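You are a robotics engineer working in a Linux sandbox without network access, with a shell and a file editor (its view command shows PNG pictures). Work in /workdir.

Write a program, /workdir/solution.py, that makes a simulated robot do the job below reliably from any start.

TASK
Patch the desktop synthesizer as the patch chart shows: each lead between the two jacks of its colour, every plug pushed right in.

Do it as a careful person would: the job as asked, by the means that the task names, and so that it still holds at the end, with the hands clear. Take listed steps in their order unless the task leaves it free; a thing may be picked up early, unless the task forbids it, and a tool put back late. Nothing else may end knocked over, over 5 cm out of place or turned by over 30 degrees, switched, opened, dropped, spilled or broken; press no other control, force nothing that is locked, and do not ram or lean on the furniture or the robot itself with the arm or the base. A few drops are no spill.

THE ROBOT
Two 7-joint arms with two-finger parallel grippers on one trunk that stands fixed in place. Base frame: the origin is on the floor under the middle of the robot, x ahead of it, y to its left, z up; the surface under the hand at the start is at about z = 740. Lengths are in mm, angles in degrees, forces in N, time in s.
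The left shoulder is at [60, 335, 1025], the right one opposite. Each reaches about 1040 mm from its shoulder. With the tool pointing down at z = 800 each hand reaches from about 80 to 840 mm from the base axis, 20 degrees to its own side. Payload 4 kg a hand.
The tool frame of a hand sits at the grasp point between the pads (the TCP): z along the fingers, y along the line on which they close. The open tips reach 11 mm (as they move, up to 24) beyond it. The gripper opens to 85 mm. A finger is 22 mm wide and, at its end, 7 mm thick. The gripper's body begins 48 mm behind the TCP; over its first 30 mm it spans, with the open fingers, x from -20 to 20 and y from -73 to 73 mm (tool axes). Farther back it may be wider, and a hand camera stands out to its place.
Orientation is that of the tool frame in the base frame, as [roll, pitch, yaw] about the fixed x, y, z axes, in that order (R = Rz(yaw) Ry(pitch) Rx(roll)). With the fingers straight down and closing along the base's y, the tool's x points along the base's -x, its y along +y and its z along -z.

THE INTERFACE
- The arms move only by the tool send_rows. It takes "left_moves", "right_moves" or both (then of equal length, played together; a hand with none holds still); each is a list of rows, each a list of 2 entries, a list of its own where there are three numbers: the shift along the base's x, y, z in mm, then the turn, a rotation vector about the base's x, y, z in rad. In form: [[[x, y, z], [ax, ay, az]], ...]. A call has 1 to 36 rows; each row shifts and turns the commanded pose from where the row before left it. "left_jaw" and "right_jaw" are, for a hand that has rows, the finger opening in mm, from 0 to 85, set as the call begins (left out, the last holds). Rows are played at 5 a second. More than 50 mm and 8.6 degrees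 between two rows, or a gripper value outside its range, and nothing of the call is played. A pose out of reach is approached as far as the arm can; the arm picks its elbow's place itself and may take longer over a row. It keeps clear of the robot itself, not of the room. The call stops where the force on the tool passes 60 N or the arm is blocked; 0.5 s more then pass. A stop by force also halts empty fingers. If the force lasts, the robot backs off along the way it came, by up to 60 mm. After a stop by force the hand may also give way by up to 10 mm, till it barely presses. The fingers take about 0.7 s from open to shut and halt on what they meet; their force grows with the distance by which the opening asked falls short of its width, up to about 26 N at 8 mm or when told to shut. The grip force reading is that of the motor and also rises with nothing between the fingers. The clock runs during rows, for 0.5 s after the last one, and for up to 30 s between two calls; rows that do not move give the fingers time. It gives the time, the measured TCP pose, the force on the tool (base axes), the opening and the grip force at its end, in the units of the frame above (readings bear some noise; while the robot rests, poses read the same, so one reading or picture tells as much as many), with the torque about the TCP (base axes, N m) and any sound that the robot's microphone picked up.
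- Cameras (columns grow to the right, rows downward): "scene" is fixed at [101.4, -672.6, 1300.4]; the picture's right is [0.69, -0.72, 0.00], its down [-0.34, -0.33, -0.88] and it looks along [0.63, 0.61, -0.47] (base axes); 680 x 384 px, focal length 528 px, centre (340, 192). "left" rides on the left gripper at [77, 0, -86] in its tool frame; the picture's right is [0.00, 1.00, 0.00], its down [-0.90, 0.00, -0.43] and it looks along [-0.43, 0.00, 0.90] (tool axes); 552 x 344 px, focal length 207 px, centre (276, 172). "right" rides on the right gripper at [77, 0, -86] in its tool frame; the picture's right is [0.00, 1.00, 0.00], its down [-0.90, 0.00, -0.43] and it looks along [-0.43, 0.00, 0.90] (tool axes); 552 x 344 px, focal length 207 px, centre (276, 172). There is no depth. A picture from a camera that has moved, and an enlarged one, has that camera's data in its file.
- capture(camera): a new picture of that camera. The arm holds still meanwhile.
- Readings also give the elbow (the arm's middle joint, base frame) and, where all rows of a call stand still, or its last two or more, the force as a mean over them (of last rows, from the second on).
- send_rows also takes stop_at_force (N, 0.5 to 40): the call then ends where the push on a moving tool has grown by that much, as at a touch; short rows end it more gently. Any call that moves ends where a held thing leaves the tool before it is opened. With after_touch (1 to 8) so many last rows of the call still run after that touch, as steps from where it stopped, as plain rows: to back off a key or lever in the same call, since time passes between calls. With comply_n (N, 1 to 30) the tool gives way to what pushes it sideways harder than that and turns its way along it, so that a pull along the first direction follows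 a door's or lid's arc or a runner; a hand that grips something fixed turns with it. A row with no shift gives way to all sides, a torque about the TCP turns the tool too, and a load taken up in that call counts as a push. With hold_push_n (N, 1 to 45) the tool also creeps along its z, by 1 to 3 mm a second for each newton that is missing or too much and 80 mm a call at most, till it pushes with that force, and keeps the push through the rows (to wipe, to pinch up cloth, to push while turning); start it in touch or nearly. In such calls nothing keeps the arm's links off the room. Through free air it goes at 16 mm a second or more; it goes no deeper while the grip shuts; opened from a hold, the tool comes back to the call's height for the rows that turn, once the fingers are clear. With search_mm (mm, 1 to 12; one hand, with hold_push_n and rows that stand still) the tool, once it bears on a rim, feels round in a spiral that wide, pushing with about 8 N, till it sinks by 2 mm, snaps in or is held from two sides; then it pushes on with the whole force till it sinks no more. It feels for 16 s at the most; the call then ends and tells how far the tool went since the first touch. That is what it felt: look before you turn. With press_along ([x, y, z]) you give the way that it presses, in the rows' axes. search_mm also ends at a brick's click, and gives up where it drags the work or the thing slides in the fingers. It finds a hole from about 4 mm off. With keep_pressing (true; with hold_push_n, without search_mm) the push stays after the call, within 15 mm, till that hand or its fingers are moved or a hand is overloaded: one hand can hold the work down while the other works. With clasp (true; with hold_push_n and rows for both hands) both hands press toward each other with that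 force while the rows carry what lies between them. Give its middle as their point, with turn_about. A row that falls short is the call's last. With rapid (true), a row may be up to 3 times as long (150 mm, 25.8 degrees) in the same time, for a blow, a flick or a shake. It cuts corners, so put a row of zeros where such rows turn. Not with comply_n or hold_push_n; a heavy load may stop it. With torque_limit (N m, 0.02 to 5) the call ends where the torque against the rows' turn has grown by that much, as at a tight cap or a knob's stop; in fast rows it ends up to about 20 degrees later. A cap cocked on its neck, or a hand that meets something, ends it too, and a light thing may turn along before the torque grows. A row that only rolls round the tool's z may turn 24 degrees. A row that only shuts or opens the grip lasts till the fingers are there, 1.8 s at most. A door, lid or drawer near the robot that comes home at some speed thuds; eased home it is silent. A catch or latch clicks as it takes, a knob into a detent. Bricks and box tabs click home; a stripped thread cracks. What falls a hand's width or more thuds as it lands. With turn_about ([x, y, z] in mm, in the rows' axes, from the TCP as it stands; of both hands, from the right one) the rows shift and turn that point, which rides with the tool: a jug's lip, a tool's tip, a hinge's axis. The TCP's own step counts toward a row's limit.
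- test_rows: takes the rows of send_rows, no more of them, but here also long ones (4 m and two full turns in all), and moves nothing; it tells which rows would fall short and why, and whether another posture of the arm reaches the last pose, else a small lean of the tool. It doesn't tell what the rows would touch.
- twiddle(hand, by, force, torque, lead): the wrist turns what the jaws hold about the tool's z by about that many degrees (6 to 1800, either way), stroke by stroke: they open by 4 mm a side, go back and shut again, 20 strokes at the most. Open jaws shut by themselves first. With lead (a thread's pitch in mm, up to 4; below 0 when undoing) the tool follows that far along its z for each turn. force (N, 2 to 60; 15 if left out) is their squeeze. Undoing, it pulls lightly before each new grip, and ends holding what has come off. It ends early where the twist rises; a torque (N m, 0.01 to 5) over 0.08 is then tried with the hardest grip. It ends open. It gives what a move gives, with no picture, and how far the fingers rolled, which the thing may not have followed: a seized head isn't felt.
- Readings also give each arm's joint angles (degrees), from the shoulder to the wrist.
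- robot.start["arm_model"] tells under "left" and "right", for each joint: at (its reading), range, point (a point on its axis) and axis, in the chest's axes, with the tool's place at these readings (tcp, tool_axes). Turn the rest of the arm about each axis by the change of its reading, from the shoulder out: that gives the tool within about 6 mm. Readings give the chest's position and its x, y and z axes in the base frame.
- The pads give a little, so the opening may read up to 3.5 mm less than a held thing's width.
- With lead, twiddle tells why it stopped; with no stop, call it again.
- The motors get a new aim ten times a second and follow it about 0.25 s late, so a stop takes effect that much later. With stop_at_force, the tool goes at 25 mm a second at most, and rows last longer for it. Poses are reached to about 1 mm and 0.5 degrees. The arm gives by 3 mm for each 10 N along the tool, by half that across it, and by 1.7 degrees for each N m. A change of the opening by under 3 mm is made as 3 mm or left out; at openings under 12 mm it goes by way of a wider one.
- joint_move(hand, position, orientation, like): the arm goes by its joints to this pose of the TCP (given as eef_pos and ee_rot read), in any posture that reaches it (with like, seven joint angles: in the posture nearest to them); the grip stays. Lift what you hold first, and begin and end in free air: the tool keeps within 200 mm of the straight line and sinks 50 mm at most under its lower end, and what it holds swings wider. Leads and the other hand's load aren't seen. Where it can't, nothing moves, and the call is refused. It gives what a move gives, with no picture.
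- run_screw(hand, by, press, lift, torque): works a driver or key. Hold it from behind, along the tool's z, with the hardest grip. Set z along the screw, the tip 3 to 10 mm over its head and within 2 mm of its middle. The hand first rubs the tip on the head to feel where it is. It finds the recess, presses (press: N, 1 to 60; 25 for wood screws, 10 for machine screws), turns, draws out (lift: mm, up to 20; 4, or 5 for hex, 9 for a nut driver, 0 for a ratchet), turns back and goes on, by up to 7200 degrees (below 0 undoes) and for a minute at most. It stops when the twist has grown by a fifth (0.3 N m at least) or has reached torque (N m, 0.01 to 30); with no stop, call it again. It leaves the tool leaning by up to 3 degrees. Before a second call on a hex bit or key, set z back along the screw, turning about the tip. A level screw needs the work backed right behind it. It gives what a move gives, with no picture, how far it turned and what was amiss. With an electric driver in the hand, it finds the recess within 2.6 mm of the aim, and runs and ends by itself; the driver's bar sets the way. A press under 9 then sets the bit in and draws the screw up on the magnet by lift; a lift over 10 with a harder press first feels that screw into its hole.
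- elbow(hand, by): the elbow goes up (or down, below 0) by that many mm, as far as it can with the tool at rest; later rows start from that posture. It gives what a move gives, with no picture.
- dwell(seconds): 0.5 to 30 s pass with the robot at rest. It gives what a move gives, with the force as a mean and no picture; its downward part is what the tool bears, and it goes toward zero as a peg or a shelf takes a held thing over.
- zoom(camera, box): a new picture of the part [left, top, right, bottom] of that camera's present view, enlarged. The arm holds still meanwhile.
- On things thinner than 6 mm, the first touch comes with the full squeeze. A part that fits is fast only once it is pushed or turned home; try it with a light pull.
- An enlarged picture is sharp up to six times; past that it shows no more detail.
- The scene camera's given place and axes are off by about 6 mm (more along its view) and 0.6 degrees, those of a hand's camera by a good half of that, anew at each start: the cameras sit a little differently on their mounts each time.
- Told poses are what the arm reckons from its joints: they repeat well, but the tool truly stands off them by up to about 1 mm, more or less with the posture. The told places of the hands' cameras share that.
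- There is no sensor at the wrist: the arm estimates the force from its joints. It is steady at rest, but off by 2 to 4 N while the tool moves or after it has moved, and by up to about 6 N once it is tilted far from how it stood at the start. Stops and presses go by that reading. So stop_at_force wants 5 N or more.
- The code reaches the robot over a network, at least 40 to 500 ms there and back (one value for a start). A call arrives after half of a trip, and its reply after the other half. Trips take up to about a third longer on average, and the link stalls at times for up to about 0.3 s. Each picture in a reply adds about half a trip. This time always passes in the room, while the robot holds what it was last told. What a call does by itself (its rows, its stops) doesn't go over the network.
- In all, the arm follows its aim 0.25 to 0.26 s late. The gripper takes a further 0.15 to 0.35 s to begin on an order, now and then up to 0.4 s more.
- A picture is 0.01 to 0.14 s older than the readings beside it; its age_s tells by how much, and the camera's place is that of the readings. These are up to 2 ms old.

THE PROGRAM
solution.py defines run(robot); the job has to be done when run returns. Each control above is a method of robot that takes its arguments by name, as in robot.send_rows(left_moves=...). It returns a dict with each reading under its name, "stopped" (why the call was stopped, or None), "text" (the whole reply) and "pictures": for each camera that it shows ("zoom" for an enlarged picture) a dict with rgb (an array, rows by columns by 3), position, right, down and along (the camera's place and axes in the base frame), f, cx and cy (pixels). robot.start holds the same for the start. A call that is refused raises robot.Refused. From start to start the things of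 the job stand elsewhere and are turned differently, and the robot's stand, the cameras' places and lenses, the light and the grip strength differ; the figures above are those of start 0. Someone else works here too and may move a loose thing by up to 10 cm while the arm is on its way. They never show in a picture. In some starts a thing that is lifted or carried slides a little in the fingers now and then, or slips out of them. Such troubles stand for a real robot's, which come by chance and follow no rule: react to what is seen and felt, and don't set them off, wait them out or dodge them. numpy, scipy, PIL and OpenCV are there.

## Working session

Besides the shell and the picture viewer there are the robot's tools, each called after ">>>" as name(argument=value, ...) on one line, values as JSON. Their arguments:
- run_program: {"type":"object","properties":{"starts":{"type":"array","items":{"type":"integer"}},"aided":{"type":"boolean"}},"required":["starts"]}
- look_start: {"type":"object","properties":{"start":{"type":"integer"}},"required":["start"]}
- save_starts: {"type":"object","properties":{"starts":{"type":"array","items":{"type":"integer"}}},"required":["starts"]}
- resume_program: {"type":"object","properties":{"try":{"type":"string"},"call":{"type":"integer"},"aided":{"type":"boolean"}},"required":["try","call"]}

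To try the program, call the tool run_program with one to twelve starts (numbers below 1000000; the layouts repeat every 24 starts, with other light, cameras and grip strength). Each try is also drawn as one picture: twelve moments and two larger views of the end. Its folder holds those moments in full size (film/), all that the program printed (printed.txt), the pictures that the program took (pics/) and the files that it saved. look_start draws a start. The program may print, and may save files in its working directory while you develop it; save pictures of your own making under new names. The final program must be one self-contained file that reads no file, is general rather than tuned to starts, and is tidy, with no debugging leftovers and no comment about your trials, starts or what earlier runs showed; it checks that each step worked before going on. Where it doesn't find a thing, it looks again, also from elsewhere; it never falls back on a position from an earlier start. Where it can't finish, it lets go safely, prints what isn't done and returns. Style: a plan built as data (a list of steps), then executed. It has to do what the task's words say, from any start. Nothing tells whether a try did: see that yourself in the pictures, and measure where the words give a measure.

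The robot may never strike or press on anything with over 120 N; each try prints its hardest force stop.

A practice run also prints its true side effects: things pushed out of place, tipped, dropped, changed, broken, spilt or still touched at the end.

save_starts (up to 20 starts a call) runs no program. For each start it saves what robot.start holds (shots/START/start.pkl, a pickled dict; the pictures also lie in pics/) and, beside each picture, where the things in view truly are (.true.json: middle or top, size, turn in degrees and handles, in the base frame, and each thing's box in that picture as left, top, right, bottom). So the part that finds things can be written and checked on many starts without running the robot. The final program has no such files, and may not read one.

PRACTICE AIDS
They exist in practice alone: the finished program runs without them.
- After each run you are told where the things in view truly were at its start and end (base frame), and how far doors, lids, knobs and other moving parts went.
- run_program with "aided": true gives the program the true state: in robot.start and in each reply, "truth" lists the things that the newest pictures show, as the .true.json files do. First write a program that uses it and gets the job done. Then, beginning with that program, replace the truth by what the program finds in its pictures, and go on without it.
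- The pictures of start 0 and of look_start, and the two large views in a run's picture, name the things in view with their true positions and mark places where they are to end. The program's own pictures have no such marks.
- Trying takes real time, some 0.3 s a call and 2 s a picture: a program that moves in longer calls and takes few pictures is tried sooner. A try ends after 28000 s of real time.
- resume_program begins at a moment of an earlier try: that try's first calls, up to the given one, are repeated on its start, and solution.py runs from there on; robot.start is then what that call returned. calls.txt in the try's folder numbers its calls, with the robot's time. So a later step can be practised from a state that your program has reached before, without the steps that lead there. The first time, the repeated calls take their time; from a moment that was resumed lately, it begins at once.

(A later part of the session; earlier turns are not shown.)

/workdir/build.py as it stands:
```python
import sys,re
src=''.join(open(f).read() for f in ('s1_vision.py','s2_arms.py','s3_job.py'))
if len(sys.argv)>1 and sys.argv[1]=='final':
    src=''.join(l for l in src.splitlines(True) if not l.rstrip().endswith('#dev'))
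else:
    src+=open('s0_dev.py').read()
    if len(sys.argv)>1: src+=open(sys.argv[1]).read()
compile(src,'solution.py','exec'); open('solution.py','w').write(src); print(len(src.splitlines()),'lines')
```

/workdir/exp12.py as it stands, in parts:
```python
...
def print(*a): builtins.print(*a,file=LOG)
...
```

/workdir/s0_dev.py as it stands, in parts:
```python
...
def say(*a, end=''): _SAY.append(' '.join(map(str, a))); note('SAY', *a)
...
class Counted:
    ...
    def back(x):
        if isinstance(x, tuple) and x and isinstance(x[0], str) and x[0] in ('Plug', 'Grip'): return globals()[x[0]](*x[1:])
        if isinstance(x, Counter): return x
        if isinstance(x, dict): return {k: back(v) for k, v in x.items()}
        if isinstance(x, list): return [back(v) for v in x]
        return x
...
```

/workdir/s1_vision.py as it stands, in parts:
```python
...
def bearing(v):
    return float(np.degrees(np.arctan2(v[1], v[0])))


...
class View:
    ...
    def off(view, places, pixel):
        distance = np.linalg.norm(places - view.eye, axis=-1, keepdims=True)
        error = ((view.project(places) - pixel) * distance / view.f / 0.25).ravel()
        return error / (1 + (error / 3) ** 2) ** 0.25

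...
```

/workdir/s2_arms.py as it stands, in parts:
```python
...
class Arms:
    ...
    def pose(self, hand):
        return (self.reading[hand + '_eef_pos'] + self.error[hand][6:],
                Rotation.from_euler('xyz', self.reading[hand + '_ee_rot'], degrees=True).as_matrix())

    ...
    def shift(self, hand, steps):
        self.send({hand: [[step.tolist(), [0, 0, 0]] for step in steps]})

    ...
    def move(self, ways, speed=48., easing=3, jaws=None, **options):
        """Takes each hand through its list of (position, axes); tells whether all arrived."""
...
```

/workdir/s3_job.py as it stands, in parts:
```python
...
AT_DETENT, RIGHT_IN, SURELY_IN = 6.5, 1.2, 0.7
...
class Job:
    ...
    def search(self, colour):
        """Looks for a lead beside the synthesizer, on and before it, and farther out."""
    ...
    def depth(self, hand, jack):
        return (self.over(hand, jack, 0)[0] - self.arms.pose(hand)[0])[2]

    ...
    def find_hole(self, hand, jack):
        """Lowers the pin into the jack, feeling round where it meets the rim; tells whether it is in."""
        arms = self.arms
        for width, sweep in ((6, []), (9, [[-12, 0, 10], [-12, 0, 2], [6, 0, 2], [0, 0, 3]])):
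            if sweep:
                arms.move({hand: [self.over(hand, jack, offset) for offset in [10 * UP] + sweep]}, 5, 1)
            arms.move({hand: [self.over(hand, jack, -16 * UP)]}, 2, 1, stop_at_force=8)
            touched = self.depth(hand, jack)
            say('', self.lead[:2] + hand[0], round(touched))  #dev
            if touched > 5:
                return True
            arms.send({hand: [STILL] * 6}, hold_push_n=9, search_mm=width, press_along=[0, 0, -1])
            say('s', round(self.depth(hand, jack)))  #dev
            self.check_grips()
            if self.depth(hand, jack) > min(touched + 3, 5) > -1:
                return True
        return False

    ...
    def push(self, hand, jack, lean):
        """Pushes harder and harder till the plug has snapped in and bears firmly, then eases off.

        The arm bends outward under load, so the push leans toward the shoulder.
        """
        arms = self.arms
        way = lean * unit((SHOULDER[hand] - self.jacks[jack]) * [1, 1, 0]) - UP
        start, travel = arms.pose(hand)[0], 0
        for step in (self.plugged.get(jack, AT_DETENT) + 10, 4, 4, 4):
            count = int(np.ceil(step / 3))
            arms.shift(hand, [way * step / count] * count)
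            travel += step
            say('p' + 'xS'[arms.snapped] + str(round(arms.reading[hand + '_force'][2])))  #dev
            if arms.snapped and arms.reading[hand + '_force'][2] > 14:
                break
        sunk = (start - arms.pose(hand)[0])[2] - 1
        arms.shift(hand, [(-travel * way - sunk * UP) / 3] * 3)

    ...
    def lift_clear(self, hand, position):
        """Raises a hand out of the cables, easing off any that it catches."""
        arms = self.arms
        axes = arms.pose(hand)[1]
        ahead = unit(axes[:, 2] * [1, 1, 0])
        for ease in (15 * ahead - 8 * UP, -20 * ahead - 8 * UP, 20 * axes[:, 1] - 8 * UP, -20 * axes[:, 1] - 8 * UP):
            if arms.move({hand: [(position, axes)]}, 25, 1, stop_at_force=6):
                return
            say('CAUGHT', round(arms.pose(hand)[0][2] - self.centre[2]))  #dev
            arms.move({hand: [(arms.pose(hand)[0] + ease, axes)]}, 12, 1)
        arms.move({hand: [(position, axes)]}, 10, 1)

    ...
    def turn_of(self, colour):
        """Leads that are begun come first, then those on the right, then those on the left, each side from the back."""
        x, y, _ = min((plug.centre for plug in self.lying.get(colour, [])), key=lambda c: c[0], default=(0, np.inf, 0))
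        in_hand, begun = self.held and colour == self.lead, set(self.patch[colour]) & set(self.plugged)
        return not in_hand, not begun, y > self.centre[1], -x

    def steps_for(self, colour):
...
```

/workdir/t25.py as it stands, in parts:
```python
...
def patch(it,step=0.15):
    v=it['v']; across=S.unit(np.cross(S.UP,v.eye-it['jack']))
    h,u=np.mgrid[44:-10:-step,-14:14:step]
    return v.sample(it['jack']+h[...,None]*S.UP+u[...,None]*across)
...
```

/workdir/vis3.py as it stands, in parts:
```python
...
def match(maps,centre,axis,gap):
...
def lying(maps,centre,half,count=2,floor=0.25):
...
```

>>> run_program(starts=[2,26,50,98,4,10,17,23,8], aided=true)

```text
start 2: the program ran to its end; ended at 213 s after 103 calls; force stops 0; side effects: patch red a on the floor; patch red b on the floor; patch blue a on the floor; patch blue b on the floor; patch yellow a on the floor; patch yellow b on the floor; picture: runs/035_start2/film.png
truly, at the start (base frame, mm): red synth lead middle [651.0, -215.0, 756.0]; red patch plug middle [635.0, -106.0, 760.0], turned 180.0 degrees; red patch plug middle [673.0, -107.0, 760.0], turned -2.0 degrees; blue synth lead middle [748.0, 475.0, 756.0]; blue patch plug middle [726.0, 368.0, 760.0], turned 176.0 degrees; blue patch plug middle [764.0, 367.0, 760.0], turned 0.0 degrees; yellow synth lead middle [803.0, -219.0, 756.0]; yellow patch plug middle [787.0, -110.0, 760.0], turned 180.0 degrees; yellow patch plug middle [825.0, -112.0, 760.0], turned -3.0 degrees; green synth lead middle [596.0, 480.0, 756.0]; green patch plug middle [574.0, 372.0, 760.0], turned 176.0 degrees; green patch plug middle [612.0, 371.0, 760.0], turned 1.0 degrees; orange synth lead middle [824.0, 473.0, 756.0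]; orange patch plug middle [802.0, 365.0, 760.0], turned 177.0 degrees; orange patch plug middle [840.0, 364.0, 760.0], turned 0.0 degrees; purple synth lead middle [727.0, -217.0, 756.0]
truly, at the end (base frame, mm): red synth lead middle [424.0, -370.0, 9.0]; red patch plug middle [522.0, -334.0, 8.0], turned -84.0 degrees; red patch plug middle [503.0, -389.0, 6.0], turned -155.0 degrees; blue synth lead middle [320.0, 352.0, 4.0]; blue patch plug middle [233.0, 459.0, 7.0], turned -72.0 degrees; blue patch plug middle [424.0, 215.0, 9.0], turned 167.0 degrees; yellow synth lead middle [444.0, -286.0, 17.0]; yellow patch plug middle [389.0, -204.0, 10.0], turned -93.0 degrees; yellow patch plug middle [431.0, -192.0, 7.0], turned -107.0 degrees; green synth lead middle [463.0, 372.0, 11.0]; green patch plug middle [378.0, 406.0, 12.0], turned 5.0 degrees; green patch plug middle [433.0, 497.0, 6.0], turned 23.0 degrees; orange synth lead middle [369.0, 213.0, 15.0]; orange patch plug middle [246.0, 214.0, 6.0], turned 10.0 degrees; orange patch plug middle [507.0, 295.0, 6.0], turned -30.0 degrees; purple synth lead middle [400.0, -245.0, 14.0]

start 26: the program ran to its end; ended at 200 s after 89 calls; force stops 0; side effects: patch red a on the floor; patch red b on the floor; patch yellow a on the floor; patch yellow b on the floor; patch green a on the floor; patch green b on the floor; picture: runs/035_start26/film.png
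truly, at the start (base frame, mm): red synth lead middle [651.0, -215.0, 756.0]; red patch plug middle [635.0, -106.0, 760.0], turned 180.0 degrees; red patch plug middle [673.0, -107.0, 760.0], turned -2.0 degrees; blue synth lead middle [748.0, 475.0, 756.0]; blue patch plug middle [726.0, 368.0, 760.0], turned 176.0 degrees; blue patch plug middle [764.0, 367.0, 760.0], turned 0.0 degrees; yellow synth lead middle [803.0, -219.0, 756.0]; yellow patch plug middle [787.0, -110.0, 760.0], turned 180.0 degrees; yellow patch plug middle [825.0, -112.0, 760.0], turned -3.0 degrees; green synth lead middle [596.0, 480.0, 756.0]; green patch plug middle [574.0, 372.0, 760.0], turned 176.0 degrees; green patch plug middle [612.0, 371.0, 760.0], turned 1.0 degrees; orange synth lead middle [824.0, 473.0, 756.0]; orange patch plug middle [802.0, 365.0, 760.0], turned 177.0 degrees; orange patch plug middle [840.0, 364.0, 760.0], turned 0.0 degrees; purple synth lead middle [727.0, -217.0, 756.0]
truly, at the end (base frame, mm): red synth lead middle [526.0, -346.0, 13.0]; red patch plug middle [618.0, -396.0, 7.0], turned -127.0 degrees; red patch plug middle [547.0, -408.0, 6.0], turned 139.0 degrees; blue synth lead middle [890.0, 571.0, 745.0]; blue patch plug middle [697.0, 585.0, 746.0], turned -81.0 degrees; blue patch plug middle [1083.0, 543.0, 746.0], turned -109.0 degrees; yellow synth lead middle [419.0, -327.0, 8.0]; yellow patch plug middle [368.0, -231.0, 9.0], turned 3.0 degrees; yellow patch plug middle [448.0, -224.0, 7.0], turned -32.0 degrees; green synth lead middle [439.0, 291.0, 2.0]; green patch plug middle [520.0, 378.0, 6.0], turned -26.0 degrees; green patch plug middle [392.0, 410.0, 6.0], turned 6.0 degrees; orange synth lead middle [333.0, 490.0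, 6.0]; orange patch plug middle [358.0, 368.0, 6.0], turned 70.0 degrees; orange patch plug middle [225.0, 599.0, 6.0], turned 55.0 degrees; purple synth lead middle [460.0, -279.0, 10.0]

start 50: the program ran to its end; ended at 196 s after 89 calls; force stops 0; side effects: patch red a on the floor; patch red b on the floor; patch yellow a on the floor; patch yellow b on the floor; patch green a on the floor; patch green b on the floor; picture: runs/035_start50/film.png
truly, at the start (base frame, mm): red synth lead middle [651.0, -214.0, 756.0]; red patch plug middle [635.0, -106.0, 760.0], turned 180.0 degrees; red patch plug middle [673.0, -107.0, 760.0], turned -2.0 degrees; blue synth lead middle [748.0, 476.0, 756.0]; blue patch plug middle [726.0, 368.0, 760.0], turned 176.0 degrees; blue patch plug middle [763.0, 367.0, 760.0], turned 0.0 degrees; yellow synth lead middle [803.0, -219.0, 756.0]; yellow patch plug middle [787.0, -110.0, 760.0], turned 180.0 degrees; yellow patch plug middle [825.0, -111.0, 760.0], turned -2.0 degrees; green synth lead middle [596.0, 480.0, 756.0]; green patch plug middle [574.0, 372.0, 760.0], turned 176.0 degrees; green patch plug middle [611.0, 371.0, 760.0], turned 1.0 degrees; orange synth lead middle [824.0, 473.0, 756.0]; orange patch plug middle [802.0, 366.0, 760.0], turned 177.0 degrees; orange patch plug middle [839.0, 365.0, 760.0], turned 0.0 degrees; purple synth lead middle [727.0, -217.0, 756.0]
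truly, at the end (base frame, mm): red synth lead middle [375.0, -366.0, 11.0]; red patch plug middle [373.0, -256.0, 6.0], turned 0.0 degrees; red patch plug middle [461.0, -372.0, 9.0], turned -151.0 degrees; blue synth lead middle [645.0, 591.0, 749.0]; blue patch plug middle [463.0, 558.0, 724.0], turned -110.0 degrees; blue patch plug middle [829.0, 646.0, 746.0], turned -74.0 degrees; yellow synth lead middle [444.0, -282.0, 4.0]; yellow patch plug middle [364.0, -225.0, 7.0], turned -80.0 degrees; yellow patch plug middle [396.0, -205.0, 7.0], turned 56.0 degrees; green synth lead middle [455.0, 309.0, 2.0]; green patch plug middle [615.0, 353.0, 6.0], turned 113.0 degrees; green patch plug middle [314.0, 397.0, 6.0], turned 48.0 degrees; orange synth lead middle [376.0, 426.0, 4.0]; orange patch plug middle [529.0, 392.0, 6.0], turned -156.0 degrees; orange patch plug middle [199.0, 458.0, 6.0], turned -86.0 degrees; purple synth lead middle [331.0, -305.0, 17.0]

start 98: the program ran to its end; ended at 241 s after 104 calls; force stops 0; side effects: patch red a on the floor; patch red b on the floor; patch blue a on the floor; patch blue b on the floor; patch yellow a on the floor; patch yellow b on the floor; picture: runs/035_start98/film.png
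truly, at the start (base frame, mm): red synth lead middle [651.0, -215.0, 756.0]; red patch plug middle [635.0, -106.0, 760.0], turned 180.0 degrees; red patch plug middle [673.0, -107.0, 760.0], turned -2.0 degrees; blue synth lead middle [748.0, 475.0, 756.0]; blue patch plug middle [726.0, 368.0, 760.0], turned 176.0 degrees; blue patch plug middle [764.0, 367.0, 760.0], turned 0.0 degrees; yellow synth lead middle [803.0, -219.0, 756.0]; yellow patch plug middle [787.0, -110.0, 760.0], turned 180.0 degrees; green synth lead middle [596.0, 480.0, 756.0]; green patch plug middle [574.0, 372.0, 760.0], turned 176.0 degrees; green patch plug middle [612.0, 371.0, 760.0], turned 1.0 degrees; orange synth lead middle [824.0, 473.0, 756.0]; orange patch plug middle [802.0, 365.0, 760.0], turned 177.0 degrees; orange patch plug middle [840.0, 364.0, 760.0], turned 0.0 degrees; purple synth lead middle [727.0, -217.0, 756.0]; purple patch plug middle [711.0, -108.0, 760.0], turned 180.0 degrees
truly, at the end (base frame, mm): red synth lead middle [419.0, -290.0, 4.0]; red patch plug middle [398.0, -381.0, 8.0], turned 29.0 degrees; red patch plug middle [370.0, -347.0, 8.0], turned 73.0 degrees; blue synth lead middle [491.0, 170.0, 3.0]; blue patch plug middle [619.0, 254.0, 6.0], turned -106.0 degrees; blue patch plug middle [322.0, 127.0, 6.0], turned -85.0 degrees; yellow synth lead middle [505.0, -331.0, 15.0]; yellow patch plug middle [480.0, -245.0, 8.0], turned -108.0 degrees; yellow patch plug middle [442.0, -244.0, 6.0], turned -160.0 degrees; green synth lead middle [362.0, 264.0, 4.0]; green patch plug middle [314.0, 164.0, 8.0], turned 57.0 degrees; green patch plug middle [369.0, 208.0, 8.0], turned 76.0 degrees; orange synth lead middle [491.0, 686.0, 5.0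]; orange patch plug middle [423.0, 554.0, 7.0], turned 34.0 degrees; orange patch plug middle [567.0, 843.0, 6.0], turned -40.0 degrees; purple synth lead middle [402.0, -178.0, 8.0]

start 4: the program ran to its end; ended at 226 s after 103 calls; force stops 0; side effects: patch red a on the floor; patch red b on the floor; patch blue a on the floor; patch blue b on the floor; patch yellow a on the floor; patch yellow b on the floor; picture: runs/035_start4/film.png
truly, at the start (base frame, mm): red synth lead middle [654.0, -218.0, 756.0]; red patch plug middle [636.0, -109.0, 760.0], turned -179.0 degrees; red patch plug middle [674.0, -110.0, 760.0], turned -1.0 degrees; blue synth lead middle [737.0, 474.0, 756.0]; blue patch plug middle [717.0, 366.0, 760.0], turned 177.0 degrees; blue patch plug middle [755.0, 366.0, 760.0], turned 1.0 degrees; yellow synth lead middle [806.0, -219.0, 756.0]; yellow patch plug middle [788.0, -111.0, 760.0], turned -179.0 degrees; yellow patch plug middle [826.0, -111.0, 760.0], turned -1.0 degrees; green synth lead middle [585.0, 476.0, 756.0]; green patch plug middle [565.0, 368.0, 760.0], turned 177.0 degrees; green patch plug middle [603.0, 367.0, 760.0], turned 2.0 degrees; orange synth lead middle [813.0, 473.0, 756.0]; orange patch plug middle [793.0, 365.0, 760.0], turned 178.0 degrees; orange patch plug middle [831.0, 365.0, 760.0], turned 1.0 degrees; purple synth lead middle [730.0, -218.0, 756.0]
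truly, at the end (base frame, mm): red synth lead middle [446.0, -487.0, 6.0]; red patch plug middle [604.0, -544.0, 6.0], turned -93.0 degrees; red patch plug middle [344.0, -366.0, 6.0], turned -98.0 degrees; blue synth lead middle [280.0, 488.0, 8.0]; blue patch plug middle [378.0, 383.0, 12.0], turned 128.0 degrees; blue patch plug middle [172.0, 619.0, 6.0], turned 52.0 degrees; yellow synth lead middle [439.0, -351.0, 11.0]; yellow patch plug middle [403.0, -282.0, 7.0], turned -96.0 degrees; yellow patch plug middle [437.0, -246.0, 7.0], turned -159.0 degrees; green synth lead middle [419.0, 147.0, 6.0]; green patch plug middle [288.0, 172.0, 6.0], turned -76.0 degrees; green patch plug middle [365.0, 52.0, 9.0], turned 61.0 degrees; orange synth lead middle [199.0, 469.0, 7.0]; orange patch plug middle [232.0, 560.0, 8.0], turned -160.0 degrees; orange patch plug middle [215.0, 563.0, 6.0], turned 172.0 degrees; purple synth lead middle [449.0, -303.0, 7.0]

start 10: the program ran to its end; ended at 237 s after 104 calls; force stops 0; side effects: patch red a on the floor; patch red b on the floor; patch blue a on the floor; patch blue b on the floor; patch yellow a on the floor; patch yellow b on the floor; picture: runs/035_start10/film.png
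truly, at the start (base frame, mm): red synth lead middle [658.0, -226.0, 756.0]; red patch plug middle [638.0, -118.0, 760.0], turned -178.0 degrees; red patch plug middle [676.0, -118.0, 760.0], turned 0.0 degrees; blue synth lead middle [726.0, 467.0, 756.0]; blue patch plug middle [709.0, 359.0, 760.0], turned 178.0 degrees; blue patch plug middle [747.0, 359.0, 760.0], turned 2.0 degrees; yellow synth lead middle [810.0, -224.0, 756.0]; yellow patch plug middle [790.0, -116.0, 760.0], turned -178.0 degrees; yellow patch plug middle [828.0, -116.0, 760.0], turned 0.0 degrees; green synth lead middle [574.0, 465.0, 756.0]; green patch plug middle [557.0, 357.0, 760.0], turned 178.0 degrees; green patch plug middle [595.0, 357.0, 760.0], turned 3.0 degrees; orange synth lead middle [802.0, 468.0, 756.0]; orange patch plug middle [785.0, 360.0, 760.0], turned 179.0 degrees; orange patch plug middle [823.0, 360.0, 760.0], turned 3.0 degrees; purple synth lead middle [734.0, -225.0, 756.0]
truly, at the end (base frame, mm): red synth lead middle [443.0, -521.0, 13.0]; red patch plug middle [517.0, -399.0, 6.0], turned -48.0 degrees; red patch plug middle [473.0, -643.0, 6.0], turned 144.0 degrees; blue synth lead middle [522.0, -48.0, 10.0]; blue patch plug middle [587.0, -112.0, 6.0], turned 84.0 degrees; blue patch plug middle [628.0, -62.0, 6.0], turned 93.0 degrees; yellow synth lead middle [364.0, -349.0, 8.0]; yellow patch plug middle [431.0, -299.0, 7.0], turned -95.0 degrees; yellow patch plug middle [435.0, -267.0, 7.0], turned -48.0 degrees; green synth lead middle [363.0, 302.0, 6.0]; green patch plug middle [473.0, 322.0, 6.0], turned 129.0 degrees; green patch plug middle [415.0, 402.0, 8.0], turned -101.0 degrees; orange synth lead middle [451.0, 473.0, 15.0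]; orange patch plug middle [407.0, 358.0, 6.0], turned 100.0 degrees; orange patch plug middle [335.0, 569.0, 7.0], turned 45.0 degrees; purple synth lead middle [425.0, -364.0, 16.0]

start 17: the program ran to its end; ended at 251 s after 104 calls; force stops 0; side effects: patch red a on the floor; patch red b on the floor; patch blue a on the floor; patch blue b on the floor; patch yellow a on the floor; patch yellow b on the floor; picture: runs/035_start17/film.png
truly, at the start (base frame, mm): red synth lead middle [643.0, -230.0, 756.0]; red patch plug middle [628.0, -121.0, 760.0], turned 179.0 degrees; red patch plug middle [666.0, -122.0, 760.0], turned -3.0 degrees; blue synth lead middle [744.0, 460.0, 756.0]; blue patch plug middle [721.0, 352.0, 760.0], turned 176.0 degrees; blue patch plug middle [759.0, 351.0, 760.0], turned -1.0 degrees; yellow synth lead middle [795.0, -235.0, 756.0]; yellow patch plug middle [780.0, -126.0, 760.0], turned 179.0 degrees; yellow patch plug middle [818.0, -128.0, 760.0], turned -3.0 degrees; green synth lead middle [592.0, 465.0, 756.0]; green patch plug middle [569.0, 358.0, 760.0], turned 175.0 degrees; green patch plug middle [607.0, 356.0, 760.0], turned 0.0 degrees; orange synth lead middle [820.0, 457.0, 756.0]; orange patch plug middle [797.0, 350.0, 760.0], turned 176.0 degrees; orange patch plug middle [835.0, 348.0, 760.0], turned 0.0 degrees; purple synth lead middle [719.0, -232.0, 756.0]
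truly, at the end (base frame, mm): red synth lead middle [429.0, -476.0, 11.0]; red patch plug middle [511.0, -544.0, 8.0], turned -136.0 degrees; red patch plug middle [440.0, -545.0, 6.0], turned 132.0 degrees; blue synth lead middle [452.0, 359.0, 6.0]; blue patch plug middle [569.0, 441.0, 7.0], turned -153.0 degrees; blue patch plug middle [285.0, 278.0, 6.0], turned 109.0 degrees; yellow synth lead middle [371.0, -240.0, 9.0]; yellow patch plug middle [457.0, -214.0, 7.0], turned -119.0 degrees; yellow patch plug middle [472.0, -274.0, 6.0], turned -113.0 degrees; green synth lead middle [336.0, 540.0, 7.0]; green patch plug middle [431.0, 655.0, 8.0], turned -113.0 degrees; green patch plug middle [226.0, 396.0, 7.0], turned 133.0 degrees; orange synth lead middle [497.0, 430.0, 6.0]; orange patch plug middle [570.0, 583.0, 6.0], turned -173.0 degrees; orange patch plug middle [487.0, 254.0, 6.0], turned 11.0 degrees; purple synth lead middle [423.0, -350.0, 5.0]

start 23: the program ran to its end; ended at 221 s after 103 calls; force stops 0; side effects: patch red a on the floor; patch red b on the floor; patch blue a on the floor; patch blue b on the floor; patch yellow a on the floor; patch yellow b on the floor; picture: runs/035_start23/film.png
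truly, at the start (base frame, mm): red synth lead middle [664.0, -219.0, 756.0]; red patch plug middle [645.0, -111.0, 760.0], turned -179.0 degrees; red patch plug middle [683.0, -111.0, 760.0], turned -1.0 degrees; blue synth lead middle [740.0, 473.0, 756.0]; blue patch plug middle [721.0, 365.0, 760.0], turned 178.0 degrees; blue patch plug middle [759.0, 365.0, 760.0], turned 1.0 degrees; yellow synth lead middle [816.0, -219.0, 756.0]; yellow patch plug middle [797.0, -111.0, 760.0], turned -179.0 degrees; yellow patch plug middle [835.0, -111.0, 760.0], turned -1.0 degrees; green synth lead middle [588.0, 473.0, 756.0]; green patch plug middle [569.0, 365.0, 760.0], turned 177.0 degrees; green patch plug middle [607.0, 365.0, 760.0], turned 2.0 degrees; orange synth lead middle [816.0, 473.0, 756.0]; orange patch plug middle [797.0, 365.0, 760.0], turned 178.0 degrees; orange patch plug middle [835.0, 365.0, 760.0], turned 2.0 degrees; purple synth lead middle [740.0, -219.0, 756.0]
truly, at the end (base frame, mm): red synth lead middle [263.0, -302.0, 4.0]; red patch plug middle [304.0, -194.0, 6.0], turned 1.0 degrees; red patch plug middle [211.0, -217.0, 8.0], turned -46.0 degrees; blue synth lead middle [514.0, 544.0, 3.0]; blue patch plug middle [444.0, 395.0, 6.0], turned 178.0 degrees; blue patch plug middle [513.0, 718.0, 7.0], turned -95.0 degrees; yellow synth lead middle [492.0, -354.0, 13.0]; yellow patch plug middle [449.0, -250.0, 8.0], turned -109.0 degrees; yellow patch plug middle [407.0, -308.0, 6.0], turned -145.0 degrees; green synth lead middle [448.0, 237.0, 6.0]; green patch plug middle [307.0, 249.0, 6.0], turned 75.0 degrees; green patch plug middle [418.0, 143.0, 6.0], turned 85.0 degrees; orange synth lead middle [482.0, 331.0, 4.0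]; orange patch plug middle [385.0, 220.0, 8.0], turned 67.0 degrees; orange patch plug middle [586.0, 469.0, 6.0], turned -46.0 degrees; purple synth lead middle [440.0, -289.0, 16.0]

start 8: the program ran to its end; ended at 245 s after 104 calls; force stops 0; side effects: patch red a on the floor; patch red b on the floor; patch blue a on the floor; patch blue b on the floor; patch yellow a on the floor; patch yellow b on the floor; picture: runs/035_start8/film.png
truly, at the start (base frame, mm): red synth lead middle [648.0, -126.0, 756.0]; red patch plug middle [634.0, -17.0, 760.0], turned 179.0 degrees; red patch plug middle [672.0, -18.0, 760.0], turned -3.0 degrees; blue synth lead middle [755.0, 563.0, 756.0]; blue patch plug middle [731.0, 455.0, 760.0], turned 175.0 degrees; blue patch plug middle [769.0, 454.0, 760.0], turned -1.0 degrees; yellow synth lead middle [800.0, -132.0, 756.0]; yellow patch plug middle [786.0, -24.0, 760.0], turned 179.0 degrees; yellow patch plug middle [824.0, -25.0, 760.0], turned -3.0 degrees; green synth lead middle [603.0, 569.0, 756.0]; green patch plug middle [579.0, 462.0, 760.0], turned 175.0 degrees; green patch plug middle [617.0, 460.0, 760.0], turned 0.0 degrees; orange synth lead middle [831.0, 559.0, 756.0]; orange patch plug middle [807.0, 452.0, 760.0], turned 176.0 degrees; orange patch plug middle [845.0, 450.0, 760.0], turned -1.0 degrees; purple synth lead middle [724.0, -129.0, 756.0]
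truly, at the end (base frame, mm): red synth lead middle [509.0, -355.0, 8.0]; red patch plug middle [407.0, -388.0, 6.0], turned 128.0 degrees; red patch plug middle [441.0, -409.0, 8.0], turned 59.0 degrees; blue synth lead middle [455.0, 491.0, 5.0]; blue patch plug middle [346.0, 597.0, 7.0], turned -95.0 degrees; blue patch plug middle [618.0, 451.0, 6.0], turned -100.0 degrees; yellow synth lead middle [418.0, -319.0, 16.0]; yellow patch plug middle [407.0, -215.0, 9.0], turned -126.0 degrees; yellow patch plug middle [454.0, -238.0, 6.0], turned -180.0 degrees; green synth lead middle [461.0, 516.0, 6.0]; green patch plug middle [454.0, 427.0, 20.0], turned 33.0 degrees; green patch plug middle [453.0, 410.0, 7.0], turned -60.0 degrees; orange synth lead middle [546.0, 759.0, 8.0]; orange patch plug middle [579.0, 628.0, 7.0], turned 103.0 degrees; orange patch plug middle [521.0, 923.0, 6.0], turned 170.0 degrees; purple synth lead middle [487.0, -200.0, 14.0]
```

```bash
cd /workdir; cat > pk.sh <<'E'
#!/bin/bash
for r in runs/$1*; do echo -n "${r#runs/}: "; grep -h "^>>" $r/log.txt | sed "s/^>>//; s/ w 1[01]\.[0-9]//; s/'//g; s/the .* plug is no longer.*/gone/" | tr '\n' '|'; echo; done
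E
chmod +x pk.sh; ./pk.sh 035; cat > yw.py <<'E'
import sys,re,glob
for r in sorted(glob.glob(f'runs/{sys.argv[1]}*')):
    L=open(r+'/log.txt').read().split('\n'); print(r[5:],end=': ')
    for k,l in enumerate(L):
        m=re.match(r'pick (\w+) (\w+) \((\w+), ([\d.]+)\) Plug\(centre=array\(\[\s*([-\d.]+)\s*,\s*([-\d.]+)',l)
        y=m and re.search(r'\] \[[-\d.]+, [-\d.]+, ([-\d.]+)\]',L[k+1])
        if y: print(m[1][:2],m[2][0],m[3][0]+m[4][:2],int(float(m[5])),round(90-abs(float(y[1]))),end=' | ')
    print()
E
python3 yw.py 035
```

```text
035_start10:  or | wh | bl | re | pi | pu | gr | ye |
035_start17:  or | wh | bl | re | pi | pu | gr | ye |
035_start2:  or | wh | bl | re | pi | pu | gr | ye |
035_start23:  or | wh | bl | re | pi | pu | gr | ye |
035_start26:  or {bl: 365, gr: 777}| wh {bl: 293, gr: 777}| bl FAIL gone| re {gr: 777}| pi FAIL gone| pu {gr: 777}| gr FAIL gone| ye |
035_start4:  or | wh | bl | re | pi | pu | gr | ye |
035_start50:  or {bl: 303, gr: 308}| wh {bl: 323, gr: 798}| bl FAIL gone| re {gr: 798}| pi FAIL gone| pu {gr: 798}| gr FAIL gone| ye |
035_start8:  or | wh | bl | re | pi | pu | gr | ye |
035_start98:  or | wh | bl | re | pi | pu | gr | ye |
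035_start10: or l F35 784 17 | wh r F35 599 -1 | bl l F35 708 4 | re r F35 675 0 | pi l F35 631 0 | pu r F35 751 0 | gr l F35 593 0 | ye r F35 789 5 | 
035_start17: or l F35 797 19 | wh r F35 589 2 | bl l F35 721 4 | re r F35 665 2 | pi l F35 644 -2 | pu r F35 742 2 | gr l F35 568 -2 | ye r F35 780 6 | 
035_start2: or l F35 801 22 | wh r F35 595 2 | bl l F35 725 8 | re r F35 672 2 | pi l F35 649 -2 | pu r F35 748 2 | gr l F35 572 -2 | ye r F35 786 5 | 
035_start23: or l F35 797 21 | wh r F35 606 0 | bl l F35 721 6 | re r F35 682 1 | pi l F35 644 -1 | pu r F35 759 0 | gr l F35 607 1 | ye r F35 797 9 | 
035_start26: or l F35 801 22 | wh r F35 596 2 | re r F35 672 3 | pu r F35 748 2 | ye r F35 786 5 | 
035_start4: or l F35 793 20 | wh r F35 596 1 | bl l F35 717 6 | re r F35 673 1 | pi l F35 641 0 | pu r F35 749 1 | gr l F35 602 -1 | ye r F35 787 7 | 
035_start50: or l F35 801 22 | wh r F35 597 1 | re r F35 673 2 | pu r F35 750 2 | ye r F35 788 5 | 
035_start8: or l F35 807 30 | wh r F35 595 3 | bl l F35 731 19 | re r F35 671 4 | pi l F35 655 2 | pu r F35 748 3 | gr l F35 579 -3 | ye r F35 785 5 | 
035_start98: or l F35 801 21 | wh r F35 596 2 | bl l F35 725 8 | re r F35 673 2 | pi l F35 648 -3 | pu r F35 749 1 | gr l F35 610 -2 | ye r F35 787 4 | 
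```

```bash
cd /workdir && python3 - <<'E'
s=open('s3_job.py').read()
def rep(a,b):
    global s
    assert s.count(a)==1,a
    s=s.replace(a,b)
rep('''        """Leads that are begun come first, then those on the right, then those on the left, each side from the back."""
        x, y, _ = min((plug.centre for plug in self.lying.get(colour, [])), key=lambda c: c[0], default=(0, np.inf, 0))
        in_hand, begun = self.held and colour == self.lead, set(self.patch[colour]) & set(self.plugged)
        return not in_hand, not begun, y > self.centre[1], -x
''','''        """Leads that are begun come first, then the others as they lie clockwise round the synthesizer."""
        in_hand, begun = self.held and colour == self.lead, set(self.patch[colour]) & set(self.plugged)
        angles = [-bearing(plug.centre - self.centre) % 360 for plug in self.lying.get(colour, [])]
        return not in_hand, not begun, min(angles, default=360)
''')
rep('''            if self.depth(hand, jack) > min(touched + 3, 5) > -1:
''','''            if self.depth(hand, jack) > 6:
''')
rep('''            count = int(np.ceil(step / 3))
            arms.shift(hand, [way * step / count] * count)
            travel += step
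            say('p' + 'xS'[arms.snapped] + str(round(arms.reading[hand + '_force'][2])))  #dev
            if arms.snapped and arms.reading[hand + '_force'][2] > 14:
                break
''','''            arms.shift(hand, [way] * step)
            travel += step
            say('p' + 'xS'[arms.snapped] + str(round(arms.reading[hand + '_force'][2])))  #dev
            if arms.reading[hand + '_force'][2] > (14 if arms.snapped else 26):
                break
        twitch(self)  #dev
''')
rep("for step in (self.plugged.get(jack, AT_DETENT) + 10, 4, 4, 4):","for step in (round(self.plugged.get(jack, AT_DETENT)) + 10, 4, 4, 4):")
rep('"""Pushes harder and harder till the plug has snapped in and bears firmly, then eases off.','"""Pushes slowly harder till the plug has snapped in and bears firmly, then eases off.')
rep('''            if arms.move({hand: [(position, axes)]}, 25, 1, stop_at_force=6):
                return
''','''            arms.move({hand: [(position, axes)]}, 25, 1, stop_at_force=6)
            if np.linalg.norm(arms.pose(hand)[0] - position) < 18:
                return
''')
open('s3_job.py','w').write(s)
d=open('s0_dev.py').read()
d+='''def twitch(job):
    if 'truth' not in job.arms.robot.start or not job.lying: return
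    now = [t for t in job.arms.robot.capture(camera='scene')['truth'] if 'plug' in t['name'] and t['name'].split()[0] in job.lying]
    for t in now:
        old = [o for o in getattr(twitch, 'was', []) if o['name'] == t['name'] and np.linalg.norm(np.subtract(o['centre'], t['centre'])) < 19]
        if old:
            d, a = np.linalg.norm(np.subtract(old[0]['centre'], t['centre'])), abs((old[0]['yaw'] - t['yaw'] + 180) % 360 - 180)
            if d > 1.8 or a > 3: say(f"TW({t['name'][:2]} {d:.0f} {a:.0f})")
    twitch.was = now
'''
open('s0_dev.py','w').write(d)
E
python3 build.py
```

```text
1264 lines
```

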